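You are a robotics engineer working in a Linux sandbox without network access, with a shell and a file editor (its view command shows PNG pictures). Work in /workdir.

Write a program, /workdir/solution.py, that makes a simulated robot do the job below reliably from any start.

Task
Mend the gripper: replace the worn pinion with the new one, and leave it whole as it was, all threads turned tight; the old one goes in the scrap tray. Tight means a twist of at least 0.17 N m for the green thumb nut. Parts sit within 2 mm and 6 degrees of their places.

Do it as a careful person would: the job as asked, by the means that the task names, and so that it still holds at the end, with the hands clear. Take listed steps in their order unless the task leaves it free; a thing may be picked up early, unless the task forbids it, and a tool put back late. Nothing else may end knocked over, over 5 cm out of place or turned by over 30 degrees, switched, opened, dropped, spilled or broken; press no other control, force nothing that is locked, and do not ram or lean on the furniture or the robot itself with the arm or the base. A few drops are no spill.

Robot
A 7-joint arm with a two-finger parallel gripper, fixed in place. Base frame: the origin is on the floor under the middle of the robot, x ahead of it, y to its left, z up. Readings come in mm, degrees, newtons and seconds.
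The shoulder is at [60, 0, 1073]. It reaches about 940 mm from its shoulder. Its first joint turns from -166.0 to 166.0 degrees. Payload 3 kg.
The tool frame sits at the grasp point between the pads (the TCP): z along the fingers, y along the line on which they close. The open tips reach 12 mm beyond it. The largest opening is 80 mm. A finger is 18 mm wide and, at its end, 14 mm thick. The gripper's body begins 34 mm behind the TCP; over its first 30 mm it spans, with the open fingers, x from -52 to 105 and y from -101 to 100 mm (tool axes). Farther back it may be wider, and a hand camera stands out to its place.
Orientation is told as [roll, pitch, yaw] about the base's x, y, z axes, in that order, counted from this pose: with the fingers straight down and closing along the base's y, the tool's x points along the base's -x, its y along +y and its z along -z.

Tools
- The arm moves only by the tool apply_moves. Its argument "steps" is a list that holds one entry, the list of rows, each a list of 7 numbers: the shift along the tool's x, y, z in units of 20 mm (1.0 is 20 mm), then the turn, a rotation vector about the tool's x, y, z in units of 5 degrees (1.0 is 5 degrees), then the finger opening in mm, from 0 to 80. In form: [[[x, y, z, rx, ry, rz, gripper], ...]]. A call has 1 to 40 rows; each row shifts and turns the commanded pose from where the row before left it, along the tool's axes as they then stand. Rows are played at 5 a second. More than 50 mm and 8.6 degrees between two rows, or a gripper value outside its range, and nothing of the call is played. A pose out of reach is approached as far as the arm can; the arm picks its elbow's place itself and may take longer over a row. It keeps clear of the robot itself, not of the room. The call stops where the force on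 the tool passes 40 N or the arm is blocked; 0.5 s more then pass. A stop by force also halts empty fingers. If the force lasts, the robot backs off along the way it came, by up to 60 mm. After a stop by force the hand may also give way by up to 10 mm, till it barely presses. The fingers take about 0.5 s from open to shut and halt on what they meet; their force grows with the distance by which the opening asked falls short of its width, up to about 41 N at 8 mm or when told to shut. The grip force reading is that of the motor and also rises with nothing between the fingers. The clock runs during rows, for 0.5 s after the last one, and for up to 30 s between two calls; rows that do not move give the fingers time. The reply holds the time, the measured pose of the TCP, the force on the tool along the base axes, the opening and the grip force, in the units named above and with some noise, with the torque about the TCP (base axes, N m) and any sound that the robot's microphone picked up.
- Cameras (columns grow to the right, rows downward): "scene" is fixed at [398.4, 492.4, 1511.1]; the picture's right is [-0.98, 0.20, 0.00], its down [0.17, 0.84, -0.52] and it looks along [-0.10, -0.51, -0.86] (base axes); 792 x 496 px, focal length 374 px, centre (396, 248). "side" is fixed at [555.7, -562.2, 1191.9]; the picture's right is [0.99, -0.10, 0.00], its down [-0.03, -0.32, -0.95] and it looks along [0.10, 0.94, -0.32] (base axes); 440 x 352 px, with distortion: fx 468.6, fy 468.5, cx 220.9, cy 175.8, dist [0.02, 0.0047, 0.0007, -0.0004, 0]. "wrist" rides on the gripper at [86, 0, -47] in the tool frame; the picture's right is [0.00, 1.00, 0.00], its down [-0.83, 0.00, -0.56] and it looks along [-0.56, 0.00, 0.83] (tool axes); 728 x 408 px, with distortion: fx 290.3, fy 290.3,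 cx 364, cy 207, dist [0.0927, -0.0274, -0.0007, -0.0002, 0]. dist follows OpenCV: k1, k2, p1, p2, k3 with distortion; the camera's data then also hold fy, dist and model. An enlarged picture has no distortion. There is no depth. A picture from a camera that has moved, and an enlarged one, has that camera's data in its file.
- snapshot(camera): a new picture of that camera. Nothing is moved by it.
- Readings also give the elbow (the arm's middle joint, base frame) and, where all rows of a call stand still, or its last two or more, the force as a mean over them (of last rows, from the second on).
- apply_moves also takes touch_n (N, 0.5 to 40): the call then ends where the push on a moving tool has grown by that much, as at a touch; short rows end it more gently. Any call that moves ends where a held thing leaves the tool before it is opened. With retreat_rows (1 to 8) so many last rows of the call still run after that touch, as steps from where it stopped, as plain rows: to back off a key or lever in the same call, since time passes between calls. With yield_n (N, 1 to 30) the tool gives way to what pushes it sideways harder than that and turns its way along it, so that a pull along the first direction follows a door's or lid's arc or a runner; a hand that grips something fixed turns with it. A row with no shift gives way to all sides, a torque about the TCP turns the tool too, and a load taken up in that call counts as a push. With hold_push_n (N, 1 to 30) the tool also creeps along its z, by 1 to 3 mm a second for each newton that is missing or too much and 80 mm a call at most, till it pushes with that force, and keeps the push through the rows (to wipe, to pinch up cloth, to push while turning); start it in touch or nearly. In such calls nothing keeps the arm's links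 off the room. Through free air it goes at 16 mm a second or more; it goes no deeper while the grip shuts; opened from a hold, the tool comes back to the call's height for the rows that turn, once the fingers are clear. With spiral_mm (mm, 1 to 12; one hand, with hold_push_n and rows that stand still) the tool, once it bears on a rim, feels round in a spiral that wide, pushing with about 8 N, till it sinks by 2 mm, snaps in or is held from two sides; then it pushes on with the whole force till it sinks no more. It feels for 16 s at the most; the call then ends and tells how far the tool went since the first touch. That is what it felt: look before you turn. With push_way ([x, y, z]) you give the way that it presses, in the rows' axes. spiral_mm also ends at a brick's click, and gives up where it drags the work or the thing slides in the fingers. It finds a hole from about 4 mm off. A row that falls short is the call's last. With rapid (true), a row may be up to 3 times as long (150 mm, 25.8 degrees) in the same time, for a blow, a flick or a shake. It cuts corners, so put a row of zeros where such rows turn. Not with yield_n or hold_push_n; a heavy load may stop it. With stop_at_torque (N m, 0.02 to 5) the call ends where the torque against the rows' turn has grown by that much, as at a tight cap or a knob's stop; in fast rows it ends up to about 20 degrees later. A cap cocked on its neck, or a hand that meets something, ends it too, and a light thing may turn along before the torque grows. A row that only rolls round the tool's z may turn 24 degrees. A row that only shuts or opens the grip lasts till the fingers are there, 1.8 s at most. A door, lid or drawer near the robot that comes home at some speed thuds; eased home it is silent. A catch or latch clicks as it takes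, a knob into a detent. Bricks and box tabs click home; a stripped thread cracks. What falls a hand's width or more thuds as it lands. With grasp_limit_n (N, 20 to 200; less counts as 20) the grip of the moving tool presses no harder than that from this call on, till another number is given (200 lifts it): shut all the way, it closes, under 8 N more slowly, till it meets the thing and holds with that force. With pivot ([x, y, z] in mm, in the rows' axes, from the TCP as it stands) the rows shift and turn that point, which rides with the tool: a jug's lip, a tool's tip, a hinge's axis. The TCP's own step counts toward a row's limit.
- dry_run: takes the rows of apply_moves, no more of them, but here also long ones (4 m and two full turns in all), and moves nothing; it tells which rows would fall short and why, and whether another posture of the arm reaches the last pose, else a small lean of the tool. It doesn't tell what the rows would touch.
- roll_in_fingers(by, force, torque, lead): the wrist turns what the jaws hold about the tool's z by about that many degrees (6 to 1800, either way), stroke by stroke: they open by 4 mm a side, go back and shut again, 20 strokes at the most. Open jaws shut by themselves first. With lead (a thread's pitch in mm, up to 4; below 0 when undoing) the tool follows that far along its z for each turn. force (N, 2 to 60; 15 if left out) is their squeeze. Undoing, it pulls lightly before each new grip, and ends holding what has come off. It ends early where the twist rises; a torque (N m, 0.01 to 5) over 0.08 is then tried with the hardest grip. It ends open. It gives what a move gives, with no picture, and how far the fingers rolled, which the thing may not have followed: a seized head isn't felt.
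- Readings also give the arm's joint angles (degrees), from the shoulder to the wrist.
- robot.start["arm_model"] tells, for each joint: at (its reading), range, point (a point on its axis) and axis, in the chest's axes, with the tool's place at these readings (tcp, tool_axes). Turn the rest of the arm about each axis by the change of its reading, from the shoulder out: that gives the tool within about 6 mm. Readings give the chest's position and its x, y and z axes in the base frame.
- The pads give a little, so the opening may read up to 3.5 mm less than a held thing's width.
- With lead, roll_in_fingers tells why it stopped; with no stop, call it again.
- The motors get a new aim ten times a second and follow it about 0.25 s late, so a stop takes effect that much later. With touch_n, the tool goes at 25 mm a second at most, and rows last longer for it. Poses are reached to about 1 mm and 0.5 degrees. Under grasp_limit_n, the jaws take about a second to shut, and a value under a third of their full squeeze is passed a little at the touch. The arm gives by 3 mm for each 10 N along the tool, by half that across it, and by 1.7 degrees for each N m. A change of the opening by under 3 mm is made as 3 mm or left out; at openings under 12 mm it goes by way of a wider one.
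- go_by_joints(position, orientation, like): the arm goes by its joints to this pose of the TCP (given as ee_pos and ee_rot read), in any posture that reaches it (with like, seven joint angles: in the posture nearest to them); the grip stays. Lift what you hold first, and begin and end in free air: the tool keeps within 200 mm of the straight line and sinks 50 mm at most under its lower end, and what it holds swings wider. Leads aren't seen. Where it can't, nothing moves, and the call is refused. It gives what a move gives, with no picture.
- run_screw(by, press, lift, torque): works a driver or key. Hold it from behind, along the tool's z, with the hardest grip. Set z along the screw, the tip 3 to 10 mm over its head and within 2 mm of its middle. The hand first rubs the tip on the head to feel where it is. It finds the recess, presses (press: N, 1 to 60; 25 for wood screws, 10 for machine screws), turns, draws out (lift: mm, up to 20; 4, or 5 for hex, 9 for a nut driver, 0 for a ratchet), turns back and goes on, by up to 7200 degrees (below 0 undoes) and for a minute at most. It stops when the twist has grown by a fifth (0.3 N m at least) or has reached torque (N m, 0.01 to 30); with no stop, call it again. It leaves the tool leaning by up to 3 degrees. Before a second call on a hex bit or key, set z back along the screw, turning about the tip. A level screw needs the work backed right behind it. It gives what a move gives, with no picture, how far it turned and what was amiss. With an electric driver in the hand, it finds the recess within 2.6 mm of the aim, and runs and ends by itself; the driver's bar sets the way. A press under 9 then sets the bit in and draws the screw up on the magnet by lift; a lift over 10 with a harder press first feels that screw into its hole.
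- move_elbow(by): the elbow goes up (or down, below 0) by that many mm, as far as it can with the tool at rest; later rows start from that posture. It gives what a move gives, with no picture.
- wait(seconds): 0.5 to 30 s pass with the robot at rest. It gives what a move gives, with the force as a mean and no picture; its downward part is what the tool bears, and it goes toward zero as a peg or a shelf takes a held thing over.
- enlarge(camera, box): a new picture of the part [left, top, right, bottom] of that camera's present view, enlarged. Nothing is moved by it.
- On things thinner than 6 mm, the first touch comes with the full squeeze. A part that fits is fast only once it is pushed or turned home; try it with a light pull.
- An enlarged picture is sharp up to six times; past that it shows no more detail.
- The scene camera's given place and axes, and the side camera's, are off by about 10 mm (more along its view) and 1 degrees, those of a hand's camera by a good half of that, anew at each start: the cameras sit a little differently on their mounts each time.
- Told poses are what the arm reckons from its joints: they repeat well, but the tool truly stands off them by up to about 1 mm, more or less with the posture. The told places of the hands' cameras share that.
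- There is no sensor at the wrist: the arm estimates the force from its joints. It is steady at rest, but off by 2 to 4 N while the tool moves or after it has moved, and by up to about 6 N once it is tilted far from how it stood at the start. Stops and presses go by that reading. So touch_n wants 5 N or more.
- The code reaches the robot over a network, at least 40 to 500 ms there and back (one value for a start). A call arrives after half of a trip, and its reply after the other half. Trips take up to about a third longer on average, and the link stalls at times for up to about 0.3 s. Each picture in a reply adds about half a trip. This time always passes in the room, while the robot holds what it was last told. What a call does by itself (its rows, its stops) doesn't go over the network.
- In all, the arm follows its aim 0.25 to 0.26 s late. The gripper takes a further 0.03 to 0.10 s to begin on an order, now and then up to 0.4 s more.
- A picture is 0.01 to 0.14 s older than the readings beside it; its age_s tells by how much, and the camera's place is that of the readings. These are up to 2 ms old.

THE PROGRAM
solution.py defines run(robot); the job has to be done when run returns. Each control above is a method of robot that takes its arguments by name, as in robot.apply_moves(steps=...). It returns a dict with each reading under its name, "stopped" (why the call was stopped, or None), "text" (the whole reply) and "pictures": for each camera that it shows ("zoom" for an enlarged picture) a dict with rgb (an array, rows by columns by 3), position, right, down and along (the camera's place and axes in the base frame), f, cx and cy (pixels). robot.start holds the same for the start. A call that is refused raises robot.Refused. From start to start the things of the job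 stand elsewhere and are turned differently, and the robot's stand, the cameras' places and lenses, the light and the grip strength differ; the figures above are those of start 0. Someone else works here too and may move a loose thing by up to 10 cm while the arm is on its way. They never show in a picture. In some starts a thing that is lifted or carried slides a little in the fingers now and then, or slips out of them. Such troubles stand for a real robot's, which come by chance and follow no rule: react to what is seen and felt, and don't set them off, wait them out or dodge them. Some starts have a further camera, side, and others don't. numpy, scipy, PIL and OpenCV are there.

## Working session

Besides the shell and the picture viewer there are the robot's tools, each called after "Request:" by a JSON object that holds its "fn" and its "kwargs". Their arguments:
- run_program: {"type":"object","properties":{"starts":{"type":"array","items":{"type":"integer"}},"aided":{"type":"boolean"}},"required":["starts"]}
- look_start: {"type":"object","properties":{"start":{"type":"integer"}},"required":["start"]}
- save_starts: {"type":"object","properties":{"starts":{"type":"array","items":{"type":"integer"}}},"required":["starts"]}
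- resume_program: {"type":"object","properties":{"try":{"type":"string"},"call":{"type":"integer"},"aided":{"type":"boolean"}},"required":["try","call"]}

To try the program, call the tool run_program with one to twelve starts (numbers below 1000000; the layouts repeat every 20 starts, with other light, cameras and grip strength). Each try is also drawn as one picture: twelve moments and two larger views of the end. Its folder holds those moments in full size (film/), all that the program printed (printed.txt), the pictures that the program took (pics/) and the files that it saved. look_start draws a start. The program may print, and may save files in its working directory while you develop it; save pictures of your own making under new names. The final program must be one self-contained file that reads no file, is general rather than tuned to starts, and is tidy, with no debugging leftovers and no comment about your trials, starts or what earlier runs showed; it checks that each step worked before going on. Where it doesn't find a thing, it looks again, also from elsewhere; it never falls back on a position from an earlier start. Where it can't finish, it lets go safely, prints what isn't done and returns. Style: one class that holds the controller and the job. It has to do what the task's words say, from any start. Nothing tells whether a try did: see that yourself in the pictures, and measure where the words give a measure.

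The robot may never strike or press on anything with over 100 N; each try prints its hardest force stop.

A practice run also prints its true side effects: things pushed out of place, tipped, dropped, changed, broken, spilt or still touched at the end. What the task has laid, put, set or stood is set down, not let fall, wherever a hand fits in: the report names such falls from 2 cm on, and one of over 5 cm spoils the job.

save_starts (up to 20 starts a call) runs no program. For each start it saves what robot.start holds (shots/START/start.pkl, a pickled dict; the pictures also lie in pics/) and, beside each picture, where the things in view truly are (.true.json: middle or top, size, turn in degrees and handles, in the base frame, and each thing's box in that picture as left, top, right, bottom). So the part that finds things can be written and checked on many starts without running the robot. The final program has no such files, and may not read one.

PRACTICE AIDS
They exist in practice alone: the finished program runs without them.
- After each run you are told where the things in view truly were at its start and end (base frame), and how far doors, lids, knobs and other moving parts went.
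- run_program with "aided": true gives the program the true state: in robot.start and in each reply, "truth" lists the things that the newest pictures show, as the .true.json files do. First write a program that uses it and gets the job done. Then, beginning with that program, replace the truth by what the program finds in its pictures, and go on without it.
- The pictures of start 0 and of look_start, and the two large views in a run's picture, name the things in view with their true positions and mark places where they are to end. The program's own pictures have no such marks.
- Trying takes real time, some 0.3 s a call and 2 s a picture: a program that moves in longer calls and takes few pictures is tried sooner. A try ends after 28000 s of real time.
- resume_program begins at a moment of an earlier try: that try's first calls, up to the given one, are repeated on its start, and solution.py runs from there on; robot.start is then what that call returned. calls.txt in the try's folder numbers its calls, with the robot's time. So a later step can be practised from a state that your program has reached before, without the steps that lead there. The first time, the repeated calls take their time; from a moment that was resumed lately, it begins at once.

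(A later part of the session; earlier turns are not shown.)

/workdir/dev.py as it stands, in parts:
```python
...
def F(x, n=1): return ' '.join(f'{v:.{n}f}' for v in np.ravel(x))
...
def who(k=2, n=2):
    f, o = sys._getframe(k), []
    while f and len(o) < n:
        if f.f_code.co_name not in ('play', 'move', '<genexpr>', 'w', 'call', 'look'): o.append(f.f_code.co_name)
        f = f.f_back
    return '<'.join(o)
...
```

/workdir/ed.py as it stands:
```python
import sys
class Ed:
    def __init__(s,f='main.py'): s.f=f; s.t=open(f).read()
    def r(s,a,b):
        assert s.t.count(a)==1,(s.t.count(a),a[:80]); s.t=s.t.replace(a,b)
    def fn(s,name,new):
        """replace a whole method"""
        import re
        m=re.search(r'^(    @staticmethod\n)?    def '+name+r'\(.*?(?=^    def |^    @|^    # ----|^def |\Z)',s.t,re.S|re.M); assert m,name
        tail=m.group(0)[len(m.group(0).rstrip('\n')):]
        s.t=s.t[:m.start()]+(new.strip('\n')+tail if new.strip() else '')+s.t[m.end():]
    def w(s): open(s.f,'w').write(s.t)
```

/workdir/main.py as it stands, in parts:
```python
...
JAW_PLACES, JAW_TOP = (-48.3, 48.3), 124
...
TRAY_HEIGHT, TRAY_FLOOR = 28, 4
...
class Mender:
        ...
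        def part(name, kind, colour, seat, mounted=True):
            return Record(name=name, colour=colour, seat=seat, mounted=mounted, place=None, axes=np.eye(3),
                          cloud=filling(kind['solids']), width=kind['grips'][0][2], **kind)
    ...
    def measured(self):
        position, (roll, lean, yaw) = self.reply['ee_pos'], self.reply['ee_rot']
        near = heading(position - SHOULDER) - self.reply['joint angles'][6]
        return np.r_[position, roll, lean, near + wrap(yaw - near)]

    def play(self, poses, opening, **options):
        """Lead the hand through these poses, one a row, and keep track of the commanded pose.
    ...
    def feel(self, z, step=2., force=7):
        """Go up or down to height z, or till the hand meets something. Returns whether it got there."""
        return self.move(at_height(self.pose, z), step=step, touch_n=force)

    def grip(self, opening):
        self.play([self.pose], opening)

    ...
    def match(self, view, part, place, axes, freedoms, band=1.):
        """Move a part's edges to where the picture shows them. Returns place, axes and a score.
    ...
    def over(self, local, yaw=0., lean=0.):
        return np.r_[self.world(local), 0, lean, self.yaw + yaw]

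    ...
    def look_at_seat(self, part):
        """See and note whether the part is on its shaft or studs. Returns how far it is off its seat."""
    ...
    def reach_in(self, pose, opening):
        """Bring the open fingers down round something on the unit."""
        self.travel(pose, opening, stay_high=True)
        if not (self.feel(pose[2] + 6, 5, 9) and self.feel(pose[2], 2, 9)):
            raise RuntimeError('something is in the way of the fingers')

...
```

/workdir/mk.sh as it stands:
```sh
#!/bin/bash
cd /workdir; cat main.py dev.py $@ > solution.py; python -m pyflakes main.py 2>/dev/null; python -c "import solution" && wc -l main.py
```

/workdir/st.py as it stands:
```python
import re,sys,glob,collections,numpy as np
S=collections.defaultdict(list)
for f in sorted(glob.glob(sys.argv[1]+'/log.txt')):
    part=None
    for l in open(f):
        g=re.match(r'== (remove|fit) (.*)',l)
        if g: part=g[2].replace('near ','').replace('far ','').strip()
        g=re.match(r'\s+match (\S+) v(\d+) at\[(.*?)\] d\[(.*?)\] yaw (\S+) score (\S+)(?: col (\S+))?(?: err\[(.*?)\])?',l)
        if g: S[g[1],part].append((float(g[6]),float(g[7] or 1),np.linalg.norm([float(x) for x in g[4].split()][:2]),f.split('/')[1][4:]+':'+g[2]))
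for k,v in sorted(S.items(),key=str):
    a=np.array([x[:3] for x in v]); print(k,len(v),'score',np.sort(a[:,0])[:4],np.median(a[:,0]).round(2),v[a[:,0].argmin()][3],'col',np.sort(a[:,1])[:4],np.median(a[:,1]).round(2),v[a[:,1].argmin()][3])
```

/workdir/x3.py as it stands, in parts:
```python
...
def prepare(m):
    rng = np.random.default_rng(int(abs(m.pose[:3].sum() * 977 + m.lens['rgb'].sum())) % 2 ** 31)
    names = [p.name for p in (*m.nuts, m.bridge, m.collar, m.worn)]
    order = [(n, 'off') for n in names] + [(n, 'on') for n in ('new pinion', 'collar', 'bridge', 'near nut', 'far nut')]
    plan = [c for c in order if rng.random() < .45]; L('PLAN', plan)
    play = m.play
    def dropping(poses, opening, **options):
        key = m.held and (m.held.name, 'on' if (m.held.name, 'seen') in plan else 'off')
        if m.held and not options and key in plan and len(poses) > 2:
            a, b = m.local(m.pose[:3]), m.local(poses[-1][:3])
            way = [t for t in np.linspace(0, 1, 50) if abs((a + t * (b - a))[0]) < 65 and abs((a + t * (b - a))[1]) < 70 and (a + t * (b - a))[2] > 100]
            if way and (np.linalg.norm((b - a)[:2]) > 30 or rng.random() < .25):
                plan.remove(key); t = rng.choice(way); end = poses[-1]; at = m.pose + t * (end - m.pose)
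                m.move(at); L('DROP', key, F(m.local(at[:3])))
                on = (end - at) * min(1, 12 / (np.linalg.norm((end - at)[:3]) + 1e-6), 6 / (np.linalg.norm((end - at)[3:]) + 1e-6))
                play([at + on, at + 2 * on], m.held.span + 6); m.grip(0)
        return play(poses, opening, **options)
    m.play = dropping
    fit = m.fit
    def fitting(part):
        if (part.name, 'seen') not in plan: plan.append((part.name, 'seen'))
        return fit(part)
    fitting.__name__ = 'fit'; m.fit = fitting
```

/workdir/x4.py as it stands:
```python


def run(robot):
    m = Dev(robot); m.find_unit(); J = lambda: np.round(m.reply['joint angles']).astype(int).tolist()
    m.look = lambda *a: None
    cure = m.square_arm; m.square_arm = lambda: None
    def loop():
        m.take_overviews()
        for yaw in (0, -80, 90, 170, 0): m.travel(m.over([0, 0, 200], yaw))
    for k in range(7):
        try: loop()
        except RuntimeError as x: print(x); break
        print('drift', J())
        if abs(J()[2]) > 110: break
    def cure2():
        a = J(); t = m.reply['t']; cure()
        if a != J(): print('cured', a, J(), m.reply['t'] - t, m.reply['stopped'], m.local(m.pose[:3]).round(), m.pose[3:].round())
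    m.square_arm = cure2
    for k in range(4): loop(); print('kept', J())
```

Request:
{"fn": "run_program", "kwargs": {"starts": [1009,2012,2013,2014,2015,2016,2017,2018,2019,2020,2029,2049], "aided": true}}

```text
start 1009: the program ran to its end; ended at 794 s after 432 calls; force stops 0; side effects: none; picture: runs/035_start1009/film.png
truly, at the start (base frame, mm): gripper jaw middle [575.0, 291.0, 811.0], turned -45.0 degrees; gripper jaw middle [549.0, 296.0, 811.0], turned 135.0 degrees; pinion middle [520.0, 459.0, 731.0], turned 164.0 degrees; brass collar middle [562.0, 294.0, 804.0], turned -45.0 degrees; gripper bridge middle [562.0, 294.0, 810.0], turned -45.0 degrees; green thumb nut middle [528.0, 260.0, 822.0], turned -45.0 degrees; green thumb nut middle [596.0, 328.0, 822.0], turned -45.0 degrees; worn pinion middle [562.0, 294.0, 789.0], turned -45.0 degrees; scrap top [732.0, 152.0, 724.0], turned -45.0 degrees
truly, at the end (base frame, mm): gripper jaw middle [575.0, 291.0, 811.0], turned -45.0 degrees; gripper jaw middle [549.0, 296.0, 811.0], turned 135.0 degrees; pinion middle [562.0, 294.0, 789.0], turned -123.0 degrees; gripper bridge middle [562.0, 294.0, 810.0], turned -45.0 degrees; green thumb nut middle [528.0, 260.0, 822.0], turned -15.0 degrees; green thumb nut middle [596.0, 328.0, 822.0], turned -3.0 degrees; worn pinion middle [733.0, 155.0, 735.0], turned -96.0 degrees; scrap top [732.0, 152.0, 724.0], turned -45.0 degrees; gripper leaflet middle [699.0, 537.0, 853.0], turned -31.0 degrees; scrap tray middle [732.0, 152.0, 734.0], turned -45.0 degrees
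Trouble with the bridge: it is not seated.
The gripper is mended.
END calls 432 t 794 cpu 60

start 2012: the program ran to its end; ended at 738 s after 353 calls; force stops 0; side effects: none; picture: runs/035_start2012/film.png
truly, at the start (base frame, mm): gripper jaw middle [611.0, 397.0, 811.0], turned -45.0 degrees; gripper jaw middle [584.0, 402.0, 811.0], turned 135.0 degrees; pinion middle [482.0, 447.0, 731.0], turned -83.0 degrees; gripper bridge middle [597.0, 400.0, 810.0], turned -45.0 degrees; green thumb nut middle [563.0, 366.0, 822.0], turned -45.0 degrees; green thumb nut middle [631.0, 434.0, 822.0], turned -45.0 degrees; worn pinion middle [597.0, 400.0, 789.0], turned -45.0 degrees; scrap top [539.0, 313.0, 724.0], turned -38.0 degrees
truly, at the end (base frame, mm): gripper jaw middle [611.0, 397.0, 811.0], turned -45.0 degrees; gripper jaw middle [584.0, 402.0, 811.0], turned 135.0 degrees; pinion middle [597.0, 399.0, 789.0], turned 32.0 degrees; gripper bridge middle [598.0, 399.0, 810.0], turned -45.0 degrees; green thumb nut middle [563.0, 366.0, 822.0], turned 94.0 degrees; green thumb nut middle [631.0, 434.0, 822.0], turned 158.0 degrees; worn pinion middle [538.0, 303.0, 735.0], turned -104.0 degrees; scrap top [539.0, 313.0, 724.0], turned -38.0 degrees; scrap tray middle [539.0, 313.0, 734.0], turned -38.0 degrees; gripper leaflet middle [873.0, 514.0, 853.0], turned -31.0 degrees
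The gripper is mended.
END calls 353 t 738 cpu 27

start 2013: the program ran to its end; ended at 689 s after 365 calls; force stops 0; side effects: none; picture: runs/035_start2013/film.png
truly, at the start (base frame, mm): gripper jaw middle [646.0, 362.0, 811.0], turned -45.0 degrees; gripper jaw middle [620.0, 366.0, 811.0], turned 135.0 degrees; pinion middle [536.0, 390.0, 731.0], turned -163.0 degrees; gripper bridge middle [633.0, 364.0, 810.0], turned -45.0 degrees; green thumb nut middle [599.0, 330.0, 822.0], turned -45.0 degrees; green thumb nut middle [667.0, 398.0, 822.0], turned -45.0 degrees; worn pinion middle [633.0, 364.0, 789.0], turned -45.0 degrees; scrap top [803.0, 223.0, 724.0], turned -45.0 degrees
truly, at the end (base frame, mm): gripper jaw middle [646.0, 362.0, 811.0], turned -45.0 degrees; gripper jaw middle [620.0, 366.0, 811.0], turned 135.0 degrees; pinion middle [633.0, 364.0, 789.0], turned -45.0 degrees; gripper bridge middle [633.0, 365.0, 810.0], turned -45.0 degrees; green thumb nut middle [599.0, 330.0, 822.0], turned -8.0 degrees; green thumb nut middle [667.0, 398.0, 822.0], turned -18.0 degrees; worn pinion middle [802.0, 226.0, 735.0], turned -138.0 degrees; scrap top [803.0, 223.0, 724.0], turned -45.0 degrees; gripper leaflet middle [721.0, 566.0, 853.0], turned -42.0 degrees; scrap tray middle [803.0, 223.0, 734.0], turned -45.0 degrees
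The gripper is mended.
END calls 365 t 689 cpu 29

start 2014: the program ran to its end; ended at 742 s after 410 calls; force stops 0; side effects: none; picture: runs/035_start2014/film.png
truly, at the start (base frame, mm): gripper jaw middle [646.0, 362.0, 811.0], turned -45.0 degrees; gripper jaw middle [620.0, 366.0, 811.0], turned 135.0 degrees; pinion middle [512.0, 305.0, 731.0], turned 157.0 degrees; gripper bridge middle [633.0, 364.0, 810.0], turned -45.0 degrees; green thumb nut middle [599.0, 330.0, 822.0], turned -45.0 degrees; green thumb nut middle [667.0, 398.0, 822.0], turned -45.0 degrees; worn pinion middle [633.0, 364.0, 789.0], turned -45.0 degrees; scrap top [803.0, 223.0, 724.0], turned -45.0 degrees
truly, at the end (base frame, mm): gripper jaw middle [646.0, 362.0, 811.0], turned -45.0 degrees; gripper jaw middle [620.0, 366.0, 811.0], turned 135.0 degrees; pinion middle [633.0, 364.0, 789.0], turned 161.0 degrees; gripper bridge middle [633.0, 364.0, 810.0], turned -45.0 degrees; green thumb nut middle [599.0, 330.0, 822.0], turned -14.0 degrees; green thumb nut middle [667.0, 398.0, 822.0], turned 159.0 degrees; worn pinion middle [807.0, 221.0, 735.0], turned -107.0 degrees; scrap top [803.0, 223.0, 724.0], turned -45.0 degrees; gripper leaflet middle [830.0, 489.0, 853.0], turned -33.0 degrees; scrap tray middle [803.0, 223.0, 734.0], turned -45.0 degrees
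Trouble with the collar: it slipped out of the fingers.
The gripper is mended.
END calls 410 t 742 cpu 61

start 2015: the program ran to its end; ended at 1042 s after 520 calls; force stops 0; side effects: none; picture: runs/035_start2015/film.png
truly, at the start (base frame, mm): gripper jaw middle [575.0, 291.0, 811.0], turned -45.0 degrees; gripper jaw middle [549.0, 296.0, 811.0], turned 135.0 degrees; pinion middle [455.0, 175.0, 731.0], turned 8.0 degrees; gripper bridge middle [562.0, 293.0, 810.0], turned -45.0 degrees; green thumb nut middle [528.0, 260.0, 822.0], turned -45.0 degrees; green thumb nut middle [596.0, 327.0, 822.0], turned -45.0 degrees; worn pinion middle [562.0, 293.0, 789.0], turned -45.0 degrees; scrap top [651.0, 350.0, 724.0], turned 149.0 degrees; USB cable connector middle [629.0, -124.0, 723.0], turned -135.0 degrees; USB cable connector middle [704.0, -116.0, 723.0], turned 45.0 degrees; USB cable middle [707.0, -127.0, 722.0]
truly, at the end (base frame, mm): gripper jaw middle [575.0, 291.0, 811.0], turned -45.0 degrees; gripper jaw middle [549.0, 296.0, 811.0], turned 135.0 degrees; pinion middle [562.0, 294.0, 789.0], turned 109.0 degrees; gripper bridge middle [562.0, 293.0, 810.0], turned -45.0 degrees; green thumb nut middle [528.0, 260.0, 822.0], turned 43.0 degrees; green thumb nut middle [596.0, 327.0, 822.0], turned -2.0 degrees; worn pinion middle [657.0, 360.0, 735.0], turned -120.0 degrees; scrap top [652.0, 350.0, 724.0], turned 149.0 degrees; scrap tray middle [652.0, 350.0, 734.0], turned 149.0 degrees; gripper leaflet middle [698.0, 549.0, 853.0], turned -48.0 degrees
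Trouble with the near nut: it slipped out of the fingers.
Trouble with the bridge: it slipped out of the fingers.
Trouble with the bridge: it slipped out of the fingers.
The gripper is mended.
END calls 520 t 1042 cpu 104

start 2016: the program ran to its end; ended at 806 s after 392 calls; force stops 0; side effects: none; picture: runs/035_start2016/film.png
truly, at the start (base frame, mm): gripper jaw middle [575.0, 291.0, 811.0], turned -45.0 degrees; gripper jaw middle [549.0, 296.0, 811.0], turned 135.0 degrees; pinion middle [479.0, 323.0, 731.0], turned -115.0 degrees; gripper bridge middle [562.0, 293.0, 810.0], turned -45.0 degrees; green thumb nut middle [528.0, 260.0, 822.0], turned -45.0 degrees; green thumb nut middle [596.0, 327.0, 822.0], turned -45.0 degrees; worn pinion middle [562.0, 293.0, 789.0], turned -45.0 degrees; scrap top [732.0, 152.0, 724.0], turned -45.0 degrees
truly, at the end (base frame, mm): gripper jaw middle [575.0, 291.0, 811.0], turned -45.0 degrees; gripper jaw middle [549.0, 296.0, 811.0], turned 135.0 degrees; pinion middle [562.0, 294.0, 789.0], turned 33.0 degrees; gripper bridge middle [563.0, 293.0, 810.0], turned -45.0 degrees; green thumb nut middle [528.0, 260.0, 822.0], turned -19.0 degrees; green thumb nut middle [596.0, 327.0, 822.0], turned 49.0 degrees; worn pinion middle [736.0, 150.0, 735.0], turned -109.0 degrees; scrap top [732.0, 152.0, 724.0], turned -45.0 degrees; gripper leaflet middle [733.0, 535.0, 853.0], turned -44.0 degrees; scrap tray middle [732.0, 152.0, 734.0], turned -45.0 degrees
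The gripper is mended.
END calls 392 t 806 cpu 40

start 2017: the program ran to its end; ended at 714 s after 367 calls; force stops 0; side effects: none; picture: runs/035_start2017/film.png
truly, at the start (base frame, mm): gripper jaw middle [717.0, 362.0, 811.0], turned -45.0 degrees; gripper jaw middle [690.0, 367.0, 811.0], turned 135.0 degrees; pinion middle [698.0, 218.0, 731.0], turned -86.0 degrees; gripper bridge middle [704.0, 364.0, 810.0], turned -45.0 degrees; green thumb nut middle [670.0, 330.0, 822.0], turned -45.0 degrees; green thumb nut middle [737.0, 398.0, 822.0], turned -45.0 degrees; worn pinion middle [704.0, 364.0, 789.0], turned -45.0 degrees; scrap top [873.0, 223.0, 724.0], turned -45.0 degrees
truly, at the end (base frame, mm): gripper jaw middle [717.0, 362.0, 811.0], turned -45.0 degrees; gripper jaw middle [690.0, 367.0, 811.0], turned 135.0 degrees; pinion middle [704.0, 365.0, 789.0], turned 7.0 degrees; gripper bridge middle [703.0, 364.0, 810.0], turned -45.0 degrees; green thumb nut middle [670.0, 330.0, 822.0], turned -14.0 degrees; green thumb nut middle [737.0, 398.0, 822.0], turned 166.0 degrees; worn pinion middle [872.0, 226.0, 735.0], turned -150.0 degrees; scrap top [874.0, 223.0, 724.0], turned -45.0 degrees; gripper leaflet middle [931.0, 512.0, 853.0], turned -64.0 degrees; scrap tray middle [874.0, 223.0, 734.0], turned -45.0 degrees
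The gripper is mended.
END calls 367 t 714 cpu 30

start 2018: the program ran to its end; ended at 658 s after 345 calls; force stops 0; side effects: none; picture: runs/035_start2018/film.png
truly, at the start (base frame, mm): gripper jaw middle [611.0, 327.0, 811.0], turned -45.0 degrees; gripper jaw middle [584.0, 331.0, 811.0], turned 135.0 degrees; pinion middle [461.0, 441.0, 731.0], turned -93.0 degrees; gripper bridge middle [597.0, 329.0, 810.0], turned -45.0 degrees; green thumb nut middle [564.0, 295.0, 822.0], turned -45.0 degrees; green thumb nut middle [631.0, 363.0, 822.0], turned -45.0 degrees; worn pinion middle [597.0, 329.0, 789.0], turned -45.0 degrees; scrap top [440.0, 279.0, 724.0], turned 17.0 degrees; scrap tray middle [440.0, 279.0, 734.0], turned 17.0 degrees
truly, at the end (base frame, mm): gripper jaw middle [611.0, 327.0, 811.0], turned -45.0 degrees; gripper jaw middle [584.0, 331.0, 811.0], turned 135.0 degrees; pinion middle [597.0, 329.0, 789.0], turned 32.0 degrees; gripper bridge middle [597.0, 328.0, 810.0], turned -45.0 degrees; green thumb nut middle [564.0, 295.0, 822.0], turned -18.0 degrees; green thumb nut middle [631.0, 363.0, 822.0], turned 32.0 degrees; worn pinion middle [440.0, 279.0, 735.0], turned -48.0 degrees; scrap top [440.0, 279.0, 724.0], turned 17.0 degrees; scrap tray middle [440.0, 279.0, 734.0], turned 17.0 degrees; gripper leaflet middle [845.0, 469.0, 853.0], turned -41.0 degrees
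The gripper is mended.
END calls 345 t 658 cpu 26

start 2019: the program ran to its end; ended at 713 s after 379 calls; force stops 0; side effects: none; picture: runs/035_start2019/film.png
truly, at the start (base frame, mm): gripper jaw middle [646.0, 433.0, 811.0], turned -45.0 degrees; gripper jaw middle [620.0, 437.0, 811.0], turned 135.0 degrees; pinion middle [524.0, 626.0, 731.0], turned -91.0 degrees; brass collar middle [633.0, 435.0, 804.0], turned -45.0 degrees; gripper bridge middle [633.0, 435.0, 810.0], turned -45.0 degrees; green thumb nut middle [599.0, 401.0, 822.0], turned -45.0 degrees; green thumb nut middle [667.0, 469.0, 822.0], turned -45.0 degrees; worn pinion middle [633.0, 435.0, 789.0], turned -45.0 degrees; scrap top [803.0, 294.0, 724.0], turned -45.0 degrees
truly, at the end (base frame, mm): gripper jaw middle [646.0, 433.0, 811.0], turned -45.0 degrees; gripper jaw middle [620.0, 437.0, 811.0], turned 135.0 degrees; pinion middle [633.0, 435.0, 789.0], turned 58.0 degrees; brass collar middle [633.0, 435.0, 804.0], turned -84.0 degrees; gripper bridge middle [633.0, 435.0, 810.0], turned -45.0 degrees; green thumb nut middle [599.0, 401.0, 822.0], turned -20.0 degrees; green thumb nut middle [667.0, 469.0, 822.0], turned -6.0 degrees; worn pinion middle [799.0, 292.0, 735.0], turned -113.0 degrees; scrap top [803.0, 294.0, 724.0], turned -45.0 degrees; gripper leaflet middle [877.0, 562.0, 853.0], turned -43.0 degrees; scrap tray middle [803.0, 294.0, 734.0], turned -45.0 degrees
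The gripper is mended.
END calls 379 t 713 cpu 34

start 2020: the program ran to its end; ended at 742 s after 398 calls; force stops 0; side effects: none; picture: runs/035_start2020/film.png
truly, at the start (base frame, mm): gripper jaw middle [752.0, 327.0, 811.0], turned -45.0 degrees; gripper jaw middle [726.0, 331.0, 811.0], turned 135.0 degrees; pinion middle [619.0, 256.0, 731.0], turned 42.0 degrees; gripper bridge middle [739.0, 329.0, 810.0], turned -45.0 degrees; green thumb nut middle [705.0, 295.0, 822.0], turned -45.0 degrees; green thumb nut middle [773.0, 363.0, 822.0], turned -45.0 degrees; worn pinion middle [739.0, 329.0, 789.0], turned -45.0 degrees; scrap top [909.0, 187.0, 724.0], turned -45.0 degrees
truly, at the end (base frame, mm): gripper jaw middle [752.0, 327.0, 811.0], turned -45.0 degrees; gripper jaw middle [726.0, 331.0, 811.0], turned 135.0 degrees; pinion middle [739.0, 329.0, 789.0], turned 161.0 degrees; gripper bridge middle [739.0, 328.0, 810.0], turned -45.0 degrees; green thumb nut middle [705.0, 295.0, 822.0], turned 1.0 degrees; green thumb nut middle [773.0, 363.0, 822.0], turned -19.0 degrees; worn pinion middle [903.0, 192.0, 735.0], turned -154.0 degrees; scrap top [910.0, 187.0, 724.0], turned -45.0 degrees; gripper leaflet middle [935.0, 566.0, 853.0], turned -61.0 degrees; scrap tray middle [910.0, 187.0, 734.0], turned -45.0 degrees
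The gripper is mended.
END calls 398 t 742 cpu 61

start 2029: the program ran to its end; ended at 795 s after 346 calls; force stops 0; side effects: none; picture: runs/035_start2029/film.png
truly, at the start (base frame, mm): gripper jaw middle [575.0, 291.0, 811.0], turned -45.0 degrees; gripper jaw middle [549.0, 296.0, 811.0], turned 135.0 degrees; pinion middle [520.0, 459.0, 731.0], turned 164.0 degrees; gripper bridge middle [562.0, 294.0, 810.0], turned -45.0 degrees; green thumb nut middle [528.0, 260.0, 822.0], turned -45.0 degrees; green thumb nut middle [596.0, 328.0, 822.0], turned -45.0 degrees; worn pinion middle [562.0, 294.0, 789.0], turned -45.0 degrees; scrap top [732.0, 152.0, 724.0], turned -45.0 degrees
truly, at the end (base frame, mm): gripper jaw middle [575.0, 291.0, 811.0], turned -45.0 degrees; gripper jaw middle [549.0, 296.0, 811.0], turned 135.0 degrees; pinion middle [562.0, 294.0, 789.0], turned -98.0 degrees; gripper bridge middle [563.0, 293.0, 810.0], turned -45.0 degrees; green thumb nut middle [528.0, 260.0, 822.0], turned -15.0 degrees; green thumb nut middle [596.0, 328.0, 822.0], turned 135.0 degrees; worn pinion middle [733.0, 155.0, 735.0], turned -124.0 degrees; scrap top [732.0, 152.0, 724.0], turned -45.0 degrees; gripper leaflet middle [699.0, 537.0, 853.0], turned -31.0 degrees; scrap tray middle [732.0, 152.0, 734.0], turned -45.0 degrees
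The gripper is mended.
END calls 346 t 794 cpu 26

start 2049: the program ran to its end; ended at 665 s after 347 calls; force stops 0; side effects: none; picture: runs/035_start2049/film.png
truly, at the start (base frame, mm): gripper jaw middle [575.0, 291.0, 811.0], turned -45.0 degrees; gripper jaw middle [549.0, 296.0, 811.0], turned 135.0 degrees; pinion middle [520.0, 459.0, 731.0], turned 164.0 degrees; brass collar middle [562.0, 293.0, 804.0], turned -45.0 degrees; gripper bridge middle [562.0, 293.0, 810.0], turned -45.0 degrees; green thumb nut middle [528.0, 260.0, 822.0], turned -45.0 degrees; green thumb nut middle [596.0, 327.0, 822.0], turned -45.0 degrees; worn pinion middle [562.0, 293.0, 789.0], turned -45.0 degrees; scrap top [732.0, 152.0, 724.0], turned -45.0 degrees
truly, at the end (base frame, mm): gripper jaw middle [575.0, 291.0, 811.0], turned -45.0 degrees; gripper jaw middle [549.0, 296.0, 811.0], turned 135.0 degrees; pinion middle [562.0, 293.0, 789.0], turned -122.0 degrees; brass collar middle [562.0, 293.0, 804.0], turned 19.0 degrees; gripper bridge middle [562.0, 293.0, 810.0], turned -45.0 degrees; green thumb nut middle [528.0, 260.0, 822.0], turned -14.0 degrees; green thumb nut middle [596.0, 327.0, 822.0], turned -1.0 degrees; worn pinion middle [737.0, 151.0, 735.0], turned -110.0 degrees; scrap top [732.0, 152.0, 724.0], turned -45.0 degrees; gripper leaflet middle [699.0, 536.0, 853.0], turned -31.0 degrees; scrap tray middle [732.0, 152.0, 734.0], turned -45.0 degrees
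The gripper is mended.
END calls 347 t 665 cpu 26
```

```bash
cd /workdir && grep -A1 "match look_at_seat\|adjust n" runs/035_start1009/log.txt | grep -v "^--\|^#\|^==" | cut -c1-170; echo; grep -B7 "^TROUBLE" runs/035_start1009/log.txt | sed -E 's/ J\[[^]]*\]//; s/ Mz\S+//' | cut -c1-150; echo; for s in 2014 2015; do grep -B3 "^TROUBLE" runs/035_start$s/log.txt | sed -E 's/ J\[[^]]*\]//; s/ Mz\S+//' | cut -c1-120; grep SHAPE runs/035_start$s/log.txt | sed -E 's/views \[[^]]*\] from\[[^]]*\] //' | cut -c1-150; done
```

```text
   adjust n18 med 0.14 mount -0.45 4.57 -3.20 -0.60 -0.12 0.58 origin 562.3 292.9 727.2 yaw 45.00 score 0.00
   adjust n18 med 0.16 mount -0.46 0.69 2.55 -0.59 -0.12 0.58 origin 562.3 292.9 720.3 yaw 45.00 score 0.00
   adjust n18 med 0.12 mount -0.25 0.72 2.07 -0.50 -0.17 0.59 origin 562.2 292.8 720.3 yaw 44.87 score 0.46
   adjust n18 med 0.11 mount -0.27 0.69 2.08 -0.52 -0.17 0.60 origin 562.2 292.8 720.3 yaw 44.85 score 0.46
   match look_at_seat v224 at[0.00 -0.03 80.41] d[0.00 -0.03 -5.59] yaw -0.4 score 0.48 col 0.88 err[-0.7 -1.1 0.7] tilt0 yawerr 0.3
   look_at_seat -> 0.40625
   match look_at_seat v247 at[-0.00 -0.22 88.88] d[-0.00 -0.22 -6.12] yaw 0.0 score 0.57 col 0.85 err[0.0 -0.6 0.7] tilt0
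   look_at_seat -> 0.125
   match look_at_seat v266 at[-0.00 -0.25 108.22] d[-0.00 -0.25 -7.78] yaw 0.4 score 0.53 col 0.96 err[0.0 -0.6 -1.3] tilt0 yawerr 0.3
   look_at_seat -> 1.78125
   match look_at_seat v270 at[-0.00 -0.41 108.22] d[-0.00 -0.41 -7.78] yaw 0.5 score 0.56 col 0.96 err[0.0 -0.7 -1.3] tilt0 yawerr 0.3
   look_at_seat -> 1.78125
   match look_at_seat v303 at[0.00 0.00 109.19] d[0.00 0.00 -6.81] yaw -0.1 score 0.50 col 0.97 err[-0.7 -1.0 -0.3] tilt0 yawerr -0.3
   look_at_seat -> 0.8125
   match look_at_seat v365 at[-48.00 -0.19 109.06] d[0.00 -0.19 -5.94] yaw 0.0 score 0.46 col 0.97 err[-0.6 -1.1 0.9] tilt0
   look_at_seat -> 0.0625
   match look_at_seat v427 at[48.00 0.06 109.00] d[-0.00 0.06 -6.00] yaw 0.0 score 0.46 col 0.94 err[-0.8 -1.1 0.8] tilt0
   look_at_seat -> 0.0

== look_at_seat bridge
#264 487s travel<look_at_seat [-5.6 -7.7 147.1] [-0.4 0.8 134.9] F[-3.3 0.6 0.7] w30.6 g0 
#265 490s travel<look_at_seat [-2.4 -3.5 179.9] [-0.2 0.0 44.7] F[-0.6 1.1 0.9] w49.6 g0 
#266 look look_at_seat<fit
   match look_at_seat v266 at[-0.00 -0.25 108.22] d[-0.00 -0.25 -7.78] yaw 0.4 score 0.53 col 0.96 err[0.0 -0.6 -1.3] tilt0 yawerr 0.3
   look_at_seat -> 1.78125
   TRUTH jaw 7.8 -10.2 90.7 y0 t0; jaw -7.1 11.6 90.7 y-180 t0; pinion 0.7 1.0 68.7 y-78 t0; bridge -0.0 0.3 89.7 y0 t0; nut -130.8 -3.5 5.7 y-99 t0; 
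TROUBLE fit bridge it is not seated

#134 look check_hold<put_down
   match check_hold v134 at[-68.83 -132.59 39.08] d[0.37 -0.08 3.12] yaw -12.7 score 0.60 col 0.88 err[-0.3 -1.2 0.8] ti
#135 260s feel<put_down [-67.6 -131.7 21.0] [0.2 -0.1 122.5] F[-1.6 -2.0 2.0] w0.0 g36 stopped in row 5: the held thing 
TROUBLE remove collar it slipped out of the fingers
   SHAPE collar at[-68.1 -131.3 4.9] tilt 2 x[0.71 0.70 0.02] score 0.48 true brass collar err[-0.3 -0.6 1.1] tilt0 cpu 2
   SHAPE new pinion at[-195.0 16.8 11.5] tilt 2 x[0.87 -0.49 0.03] score 0.41 true pinion err[-0.2 -0.1 0.7] tilt0 cpu 20
   PUT near nut [-116.4 60.0 15.7] [0.0 0.0 50.3] tilt 0
#69 143s travel<put_down [-47.8 -0.1 135.7] [0.1 0.0 -147.0] F[-2.5 -2.0 -1.8] w22.6 g41 
#70 146s travel<put_down [-96.6 42.4 135.7] [0.1 -0.1 96.0] F[-0.6 -0.6 -1.9] w0.0 g32 heard: thud stopped in row 16: th
TROUBLE remove near nut it slipped out of the fingers
--
   PUT bridge [-132.0 -132.4 40.1] [0.0 0.0 130.3] tilt 0
#170 342s travel<put_down [-0.6 0.3 177.6] [0.1 0.0 135.3] F[-1.8 -0.4 -2.2] w20.7 g41 
#171 344s travel<put_down [-131.4 -132.2 177.4] [-0.1 0.1 130.5] F[-1.2 0.4 -0.6] w0.0 g32 heard: thud stopped in row 6:
TROUBLE remove bridge it slipped out of the fingers
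--
#214 454s travel<put_down [46.7 202.0 85.1] [-0.1 -0.1 170.1] F[-3.3 -0.3 -3.4] w20.7 g41 
#215 455s travel<put_down [44.0 203.6 84.9] [-0.1 -0.1 170.1] F[-2.4 0.4 -2.3] w20.7 g41 
#216 456s travel<put_down [44.0 203.8 70.2] [-0.1 -0.1 170.1] F[-2.4 0.3 1.9] w0.0 g28 stopped in row 2: the held thing 
TROUBLE remove bridge it slipped out of the fingers
   SHAPE near nut at[-93.1 37.4 7.2] tilt 2 x[0.74 -0.67 -0.03] score 0.47 true green thumb nut err[-0.4 -0.2 1.3] tilt0 cpu 2
   SHAPE bridge at[-157.5 -198.8 19.8] tilt 1 x[0.20 0.98 -0.00] score 0.24 true gripper bridge err[-2.2 0.5 3.9] tilt90 cpu 16
   SHAPE bridge at[-155.9 -200.4 15.6] tilt 86 x[0.19 0.98 0.00] score 0.50 true gripper bridge err[-0.6 -1.1 -0.3] tilt90 cpu 14
   SHAPE bridge at[43.7 203.7 19.8] tilt 1 x[0.82 0.58 0.00] score 0.51 true gripper bridge err[0.0 -0.1 -0.1] tilt0 cpu 7
   SHAPE far nut at[73.7 -215.2 7.2] tilt 2 x[0.72 -0.70 -0.02] score 0.43 true green thumb nut err[-0.7 -1.2 1.3] tilt0 cpu 3
```

```bash
cd /workdir && cat > t25.py <<'E'
import re,glob,collections,numpy as np,sys
fs=sorted(f for p in sys.argv[1:] for f in glob.glob(p+'/log.txt'))
R=collections.defaultdict(list)
seat={'pinion':80,'collar':89,'bridge':110,'nut':115}
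for f in fs:
    L=open(f).read().split('\n'); run=f.split('/')[1]; cur=None; z=None; hold=None; spir=0
    for i,l in enumerate(L):
        if l.startswith('== fit '): cur=l.split()[-1]
        g=re.match(r'#\d+ \d+s (\S+) \[(\S+) (\S+) (\S+)\]',l)
        if g: z=float(g[4]); who=g[1]
        if g and who.startswith('thread_on'): R['spiral',cur].append((1,run))
        h=re.match(r'\s+match check_hold v\d+ at\[\S+ \S+ (\S+)\]',l)
        if h: hold=z-float(h[1])
        if g and who=='feel<thread_on' and 'thread_on' not in L[i+1]: R['thread',cur].append((z-hold-seat[cur],run))
        if g and who=='feel<thread_on' and 'thread_on' not in L[i+1] and 'TOUCH' not in l: R['notouch',cur].append((1,run))
        p=re.match(r'\s+PUT (.*?) \[\S+ \S+ (\S+)\]',l)
        if p: put=(p[1].split()[-1],float(p[2]))
        if g and who=='feel<put_down' and 'put_down' not in L[i+1].replace('release<put_down',''): R['put',put[0]].append((z-put[1],run))
        j=re.match(r'\s+jaw_places -> \[\s*(\S+)\s+(\S+)\s*\]',l)
        if j:
            v=np.array([float(j[1]),float(j[2])])
            if cur is None: j0=v
            else: R['jaws',''].append((abs(v-j0).max(),run))
        a=re.match(r'\s+adjust n(\d+) med (\S+).*score (\S+)',l)
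        if a and 'adjust' not in L[i+1]: R['adjust','med'].append((float(a[2]),run)); R['adjust','n'].append((int(a[1]),run))
for k in sorted(R):
    v=sorted(R[k]); print(k,len(v),[round(x[0],2) for x in v[:3]],round(v[len(v)//2][0],2),[round(x[0],2) for x in v[-3:]],v[0][1],v[-1][1])
E
python t25.py 'runs/02[37]_*' 'runs/03[35]_*'; python st.py 'runs/0[23][357]_*' | cut -c1-150
```

```text
('adjust', 'med') 96 [0.05, 0.06, 0.07] 0.12 [0.21, 0.21, 0.21] 023_start62 033_start292
('adjust', 'n') 96 [17, 17, 17] 18 [18, 18, 18] 023_start13 035_start2049
('jaws', '') 145 [np.float64(0.0), np.float64(0.0), np.float64(0.03)] 0.18 [np.float64(0.54), np.float64(0.56), np.float64(0.56)] 023_start13 023_start53
('notouch', 'bridge') 7 [1, 1, 1] 1 [1, 1, 1] 023_start13 035_start2015
('notouch', 'collar') 4 [1, 1, 1] 1 [1, 1, 1] 023_start45 035_start2020
('notouch', 'nut') 10 [1, 1, 1] 1 [1, 1, 1] 023_start45 035_start2020
('put', 'bridge') 53 [-0.6, -0.4, -0.4] 0.0 [1.0, 1.4, 4.5] 033_start277 035_start2049
('put', 'collar') 49 [0.1, 0.2, 0.2] 0.5 [2.6, 2.9, 8.1] 033_start277 035_start2014
('put', 'nut') 100 [-0.5, -0.2, -0.1] 0.6 [2.0, 2.5, 2.8] 023_start60 035_start2029
('put', 'pinion') 58 [-1.0, -0.9, -0.7] -0.1 [1.4, 3.1, 3.3] 023_start60 033_start288
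('spiral', 'bridge') 64 [1, 1, 1] 1 [1, 1, 1] 023_start13 035_start2049
('spiral', 'collar') 55 [1, 1, 1] 1 [1, 1, 1] 023_start13 035_start2049
('spiral', 'nut') 116 [1, 1, 1] 1 [1, 1, 1] 023_start13 035_start2049
('spiral', 'pinion') 58 [1, 1, 1] 1 [1, 1, 1] 023_start13 035_start2049
('thread', 'bridge') 37 [-0.79, -0.74, -0.61] -0.24 [0.07, 0.1, 0.22] 023_start64 033_start295
('thread', 'collar') 41 [-0.13, 0.04, 0.06] 0.68 [1.28, 1.38, 1.45] 027_start65 035_start2017
('thread', 'nut') 76 [-0.69, -0.42, -0.34] 0.32 [1.12, 1.29, 1.52] 027_start68 027_start76
('thread', 'pinion') 38 [-0.23, -0.23, -0.21] 0.48 [1.02, 1.04, 1.29] 027_start68 033_start277
('check_hold', 'bridge') 101 score [0.54 0.55 0.57 0.59] 0.72 start2016:121 col [0.74 0.75 0.75 0.75] 0.86 start2012:211
('check_hold', 'collar') 97 score [0.4  0.45 0.45 0.45] 0.57 start232:134 col [0.47 0.48 0.62 0.63] 0.84 start72:200
('check_hold', 'new pinion') 48 score [0.29 0.3  0.3  0.3 ] 0.35 start277:173 col [0.53 0.55 0.57 0.58] 0.67 start55:169
('check_hold', 'nut') 192 score [0.32 0.36 0.36 0.37] 0.46 start2019:258 col [0.89 0.89 0.89 0.9 ] 0.95 start250:266
('inspect', 'bridge') 58 score [0.03 0.53 0.54 0.54] 0.61 start53:222 col [0.   0.83 0.89 0.9 ] 0.93 start53:222
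('inspect', 'collar') 53 score [0.02 0.02 0.34 0.34] 0.38 start54:193 col [0.   0.   0.84 0.84] 0.87 start54:193
('inspect', 'new pinion') 69 score [0.02 0.02 0.02 0.03] 0.6 start45:167 col [0. 0. 0. 0.] 0.87 start45:167
('inspect', 'nut') 116 score [0.02 0.02 0.02 0.02] 0.45 start35:293 col [0. 0. 0. 0.] 0.88 start19:227
('inspect', 'worn pinion') 6 score [0.01 0.43 0.43 0.43] 0.43 start72:287 col [0.   0.9  0.91 0.91] 0.91 start72:287
('jaw_places', 'new pinion') 194 score [0.47 0.48 0.49 0.5 ] 0.61 start71:156 col [1. 1. 1. 1.] 1.0 start13:155
('jaw_places', 'nut') 96 score [0.5  0.51 0.51 0.52] 0.61 start65:342 col [1. 1. 1. 1.] 1.0 start13:351
('jaw_places', None) 96 score [0.5  0.51 0.52 0.52] 0.61 start242:34 col [1. 1. 1. 1.] 1.0 start13:34
('look_at_seat', 'bridge') 58 score [0.16 0.17 0.19 0.2 ] 0.6 start72:124 col [0.15 0.18 0.18 0.19] 0.95 start72:126
('look_at_seat', 'collar') 50 score [0.17 0.18 0.54 0.54] 0.59 start2014:142 col [0.   0.   0.81 0.82] 0.85 start2014:140
('look_at_seat', 'new pinion') 50 score [0.14 0.15 0.42 0.43] 0.46 start283:173 col [0.1  0.13 0.88 0.88] 0.93 start283:175
('look_at_seat', 'nut') 100 score [0.08 0.1  0.12 0.14] 0.45 start60:308 col [0. 0. 0. 0.] 0.95 start60:304
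('pick', 'bridge') 54 score [0.02 0.32 0.38 0.4 ] 0.56 start53:219 col [0.08 0.79 0.8  0.82] 0.91 start53:219
('pick', 'collar') 51 score [0.04 0.05 0.32 0.34] 0.48 start2019:185 col [0.   0.   0.55 0.79] 0.91 start54:190
('pick', 'new pinion') 55 score [0.05 0.05 0.05 0.06] 0.39 start45:164 col [0. 0. 0. 0.] 0.73 start45:164
('pick', 'nut') 105 score [0.04 0.04 0.04 0.05] 0.5 start64:227 col [0. 0. 0. 0.] 0.98 start19:224
('pick', 'worn pinion') 3 score [0.04 0.32 0.35] 0.32 start72:283 col [0.   0.63 0.73] 0.63 start72:283
```

```bash
cd /workdir && cat > e_t.py <<'E'
from ed import Ed
e=Ed()
e.r("TRAY_HEIGHT, TRAY_FLOOR = 28, 4\n","SEATED = 2.5                    # how much too high a seated part may seem; one that is caught stands higher\nTRAY_HEIGHT, TRAY_FLOOR = 28, 4\n")
e.r("Returns how far it is off its seat.","Returns whether it is down on its seat.")
e.r("                return abs(place[2] - seat[2])\n        part.place = None\n        return np.inf\n","                return -4 < place[2] - seat[2] < SEATED\n        part.place = None\n        return False\n")
e.r("if self.look_at_seat(part) > 1.6:","if not self.look_at_seat(part):")
e.r('''            if self.measured()[2] > goal + 1.5:
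                self.play([self.pose] * 3, 0, hold_push_n=8, spiral_mm=3)
            if self.measured()[2] > goal + 1.5:
                self.feel(goal - 3, 1.5)
            if self.measured()[2] < goal + 1.5:
''','''            if self.measured()[2] > goal + SEATED:
                self.play([self.pose] * 3, 0, hold_push_n=8, spiral_mm=3)
            if self.measured()[2] > goal + SEATED:
                self.feel(goal - 3, 1.5)
            if self.measured()[2] < goal + SEATED:
''')
e.w()
E
python e_t.py; grep -h "thread_on" runs/02[37]_*/log.txt runs/03[35]_*/log.txt | grep -i "spiral\|felt\|sank\|first touch" | sed -E 's/ J\[[^]]*\]//; s/ Mz\S+//' | cut -c1-220 | head; grep -c "check_hold<thread_on" runs/02[37]_*/log.txt runs/03[35]_*/log.txt | grep -v ":5$"; echo; grep -H "slipped" runs/0{16,17,18,21,22,23,27,33,35}_*/log.txt | grep TROUBLE | grep -v "^runs/01[79]" | sed 's/runs\///; s/\/log.txt:TROUBLE//; s/ it slipped.*//' | tr '\n' ';'
```

```text
#193 376s thread_on<fit [-0.6 0.5 92.8] [-0.3 0.1 135.0] F[-1.8 -1.5 6.2] w18.4 g40 stopped in row 3: it sank and bears again, or is held from two sides; the commanded pose is now the measured one
#327 631s thread_on<screw_on [46.5 -0.0 115.1] [-0.2 0.4 -138.3] F[-0.8 0.5 7.4] w22.4 g40 stopped in row 3: it sank and bears again, or is held from two sides; the commanded pose is now the measured one
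#195 378s thread_on<fit [-0.2 0.3 93.2] [-0.1 0.0 135.2] F[-2.7 -0.7 4.6] w19.0 g42 stopped in row 3: it sank and bears again, or is held from two sides; the commanded pose is now the measured one
#233 447s thread_on<screw_on [-49.3 0.2 115.8] [0.0 0.3 -144.3] F[-2.4 -0.2 8.5] w22.9 g42 stopped in row 3: it sank and bears again, or is held from two sides; the commanded pose is now the measured one
#295 580s thread_on<screw_on [47.4 0.1 115.0] [0.0 -0.2 -142.8] F[-2.2 -0.6 7.7] w22.6 g42 stopped in row 3: it sank and bears again, or is held from two sides; the commanded pose is now the measured one
#173 363s thread_on<fit [-0.3 0.6 84.9] [0.2 0.0 145.5] F[-1.1 -0.3 2.1] w15.9 g38 stopped in row 3: it sank and bears again, or is held from two sides; the commanded pose is now the measured one
#213 430s thread_on<fit [0.2 -1.1 109.9] [0.0 -0.1 134.6] F[-1.4 -0.6 3.7] w20.8 g38 stopped in row 3: it sank and bears again, or is held from two sides; the commanded pose is now the measured one
#233 466s thread_on<screw_on [-48.8 0.1 115.7] [-0.4 0.7 -147.1] F[0.2 -0.1 6.5] w22.6 g38 stopped in row 3: it sank and bears again, or is held from two sides; the commanded pose is now the measured one
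#188 399s thread_on<fit [-0.8 1.3 84.6] [-0.7 0.4 138.9] F[-2.8 2.4 5.7] w15.9 g42 stopped in row 3: it sank and bears again, or is held from two sides; the commanded pose is now the measured one
#288 613s thread_on<screw_on [-47.6 0.0 115.6] [0.1 -0.2 -144.4] F[-1.6 0.5 7.7] w22.5 g42 stopped in row 3: it sank and bears again, or is held from two sides; the commanded pose is now the measured one
runs/027_start72/log.txt:6
runs/035_start1009/log.txt:6

023_start60 fit far nut;027_start72 remove bridge;033_start250 fit bridge;033_start283 fit new pinion;035_start2014 remove collar;035_start2015 remove near nut;035_start2015 remove bridge;035_start2015 remove bridge;grep: runs/016_*/log.txt: No such file or directory
```

```bash
cd /workdir && cp main.py old/main_v8.py && sed 's/rng.random() < .45/rng.random() < .17/' x3.py > x4.py && cat >> x4.py <<'E'
    fit2 = m.fit; todo = [1]
    def nudging(part):
        if part is m.new and todo:
            todo.pop()
            for side in (0, 1):
                d = rng.uniform(-5, 5); L('NUDGE', side, F(d))
                m.reach_in(m.over([0, m.jaws[side] + d, JAW_TOP + 6]), 26 + 2 * abs(d)); m.grip(0); m.grip(26)
        return fit2(part)
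    nudging.__name__ = 'fit'; m.fit = nudging
E
./mk.sh x4.py
```

```text
1292 main.py
```

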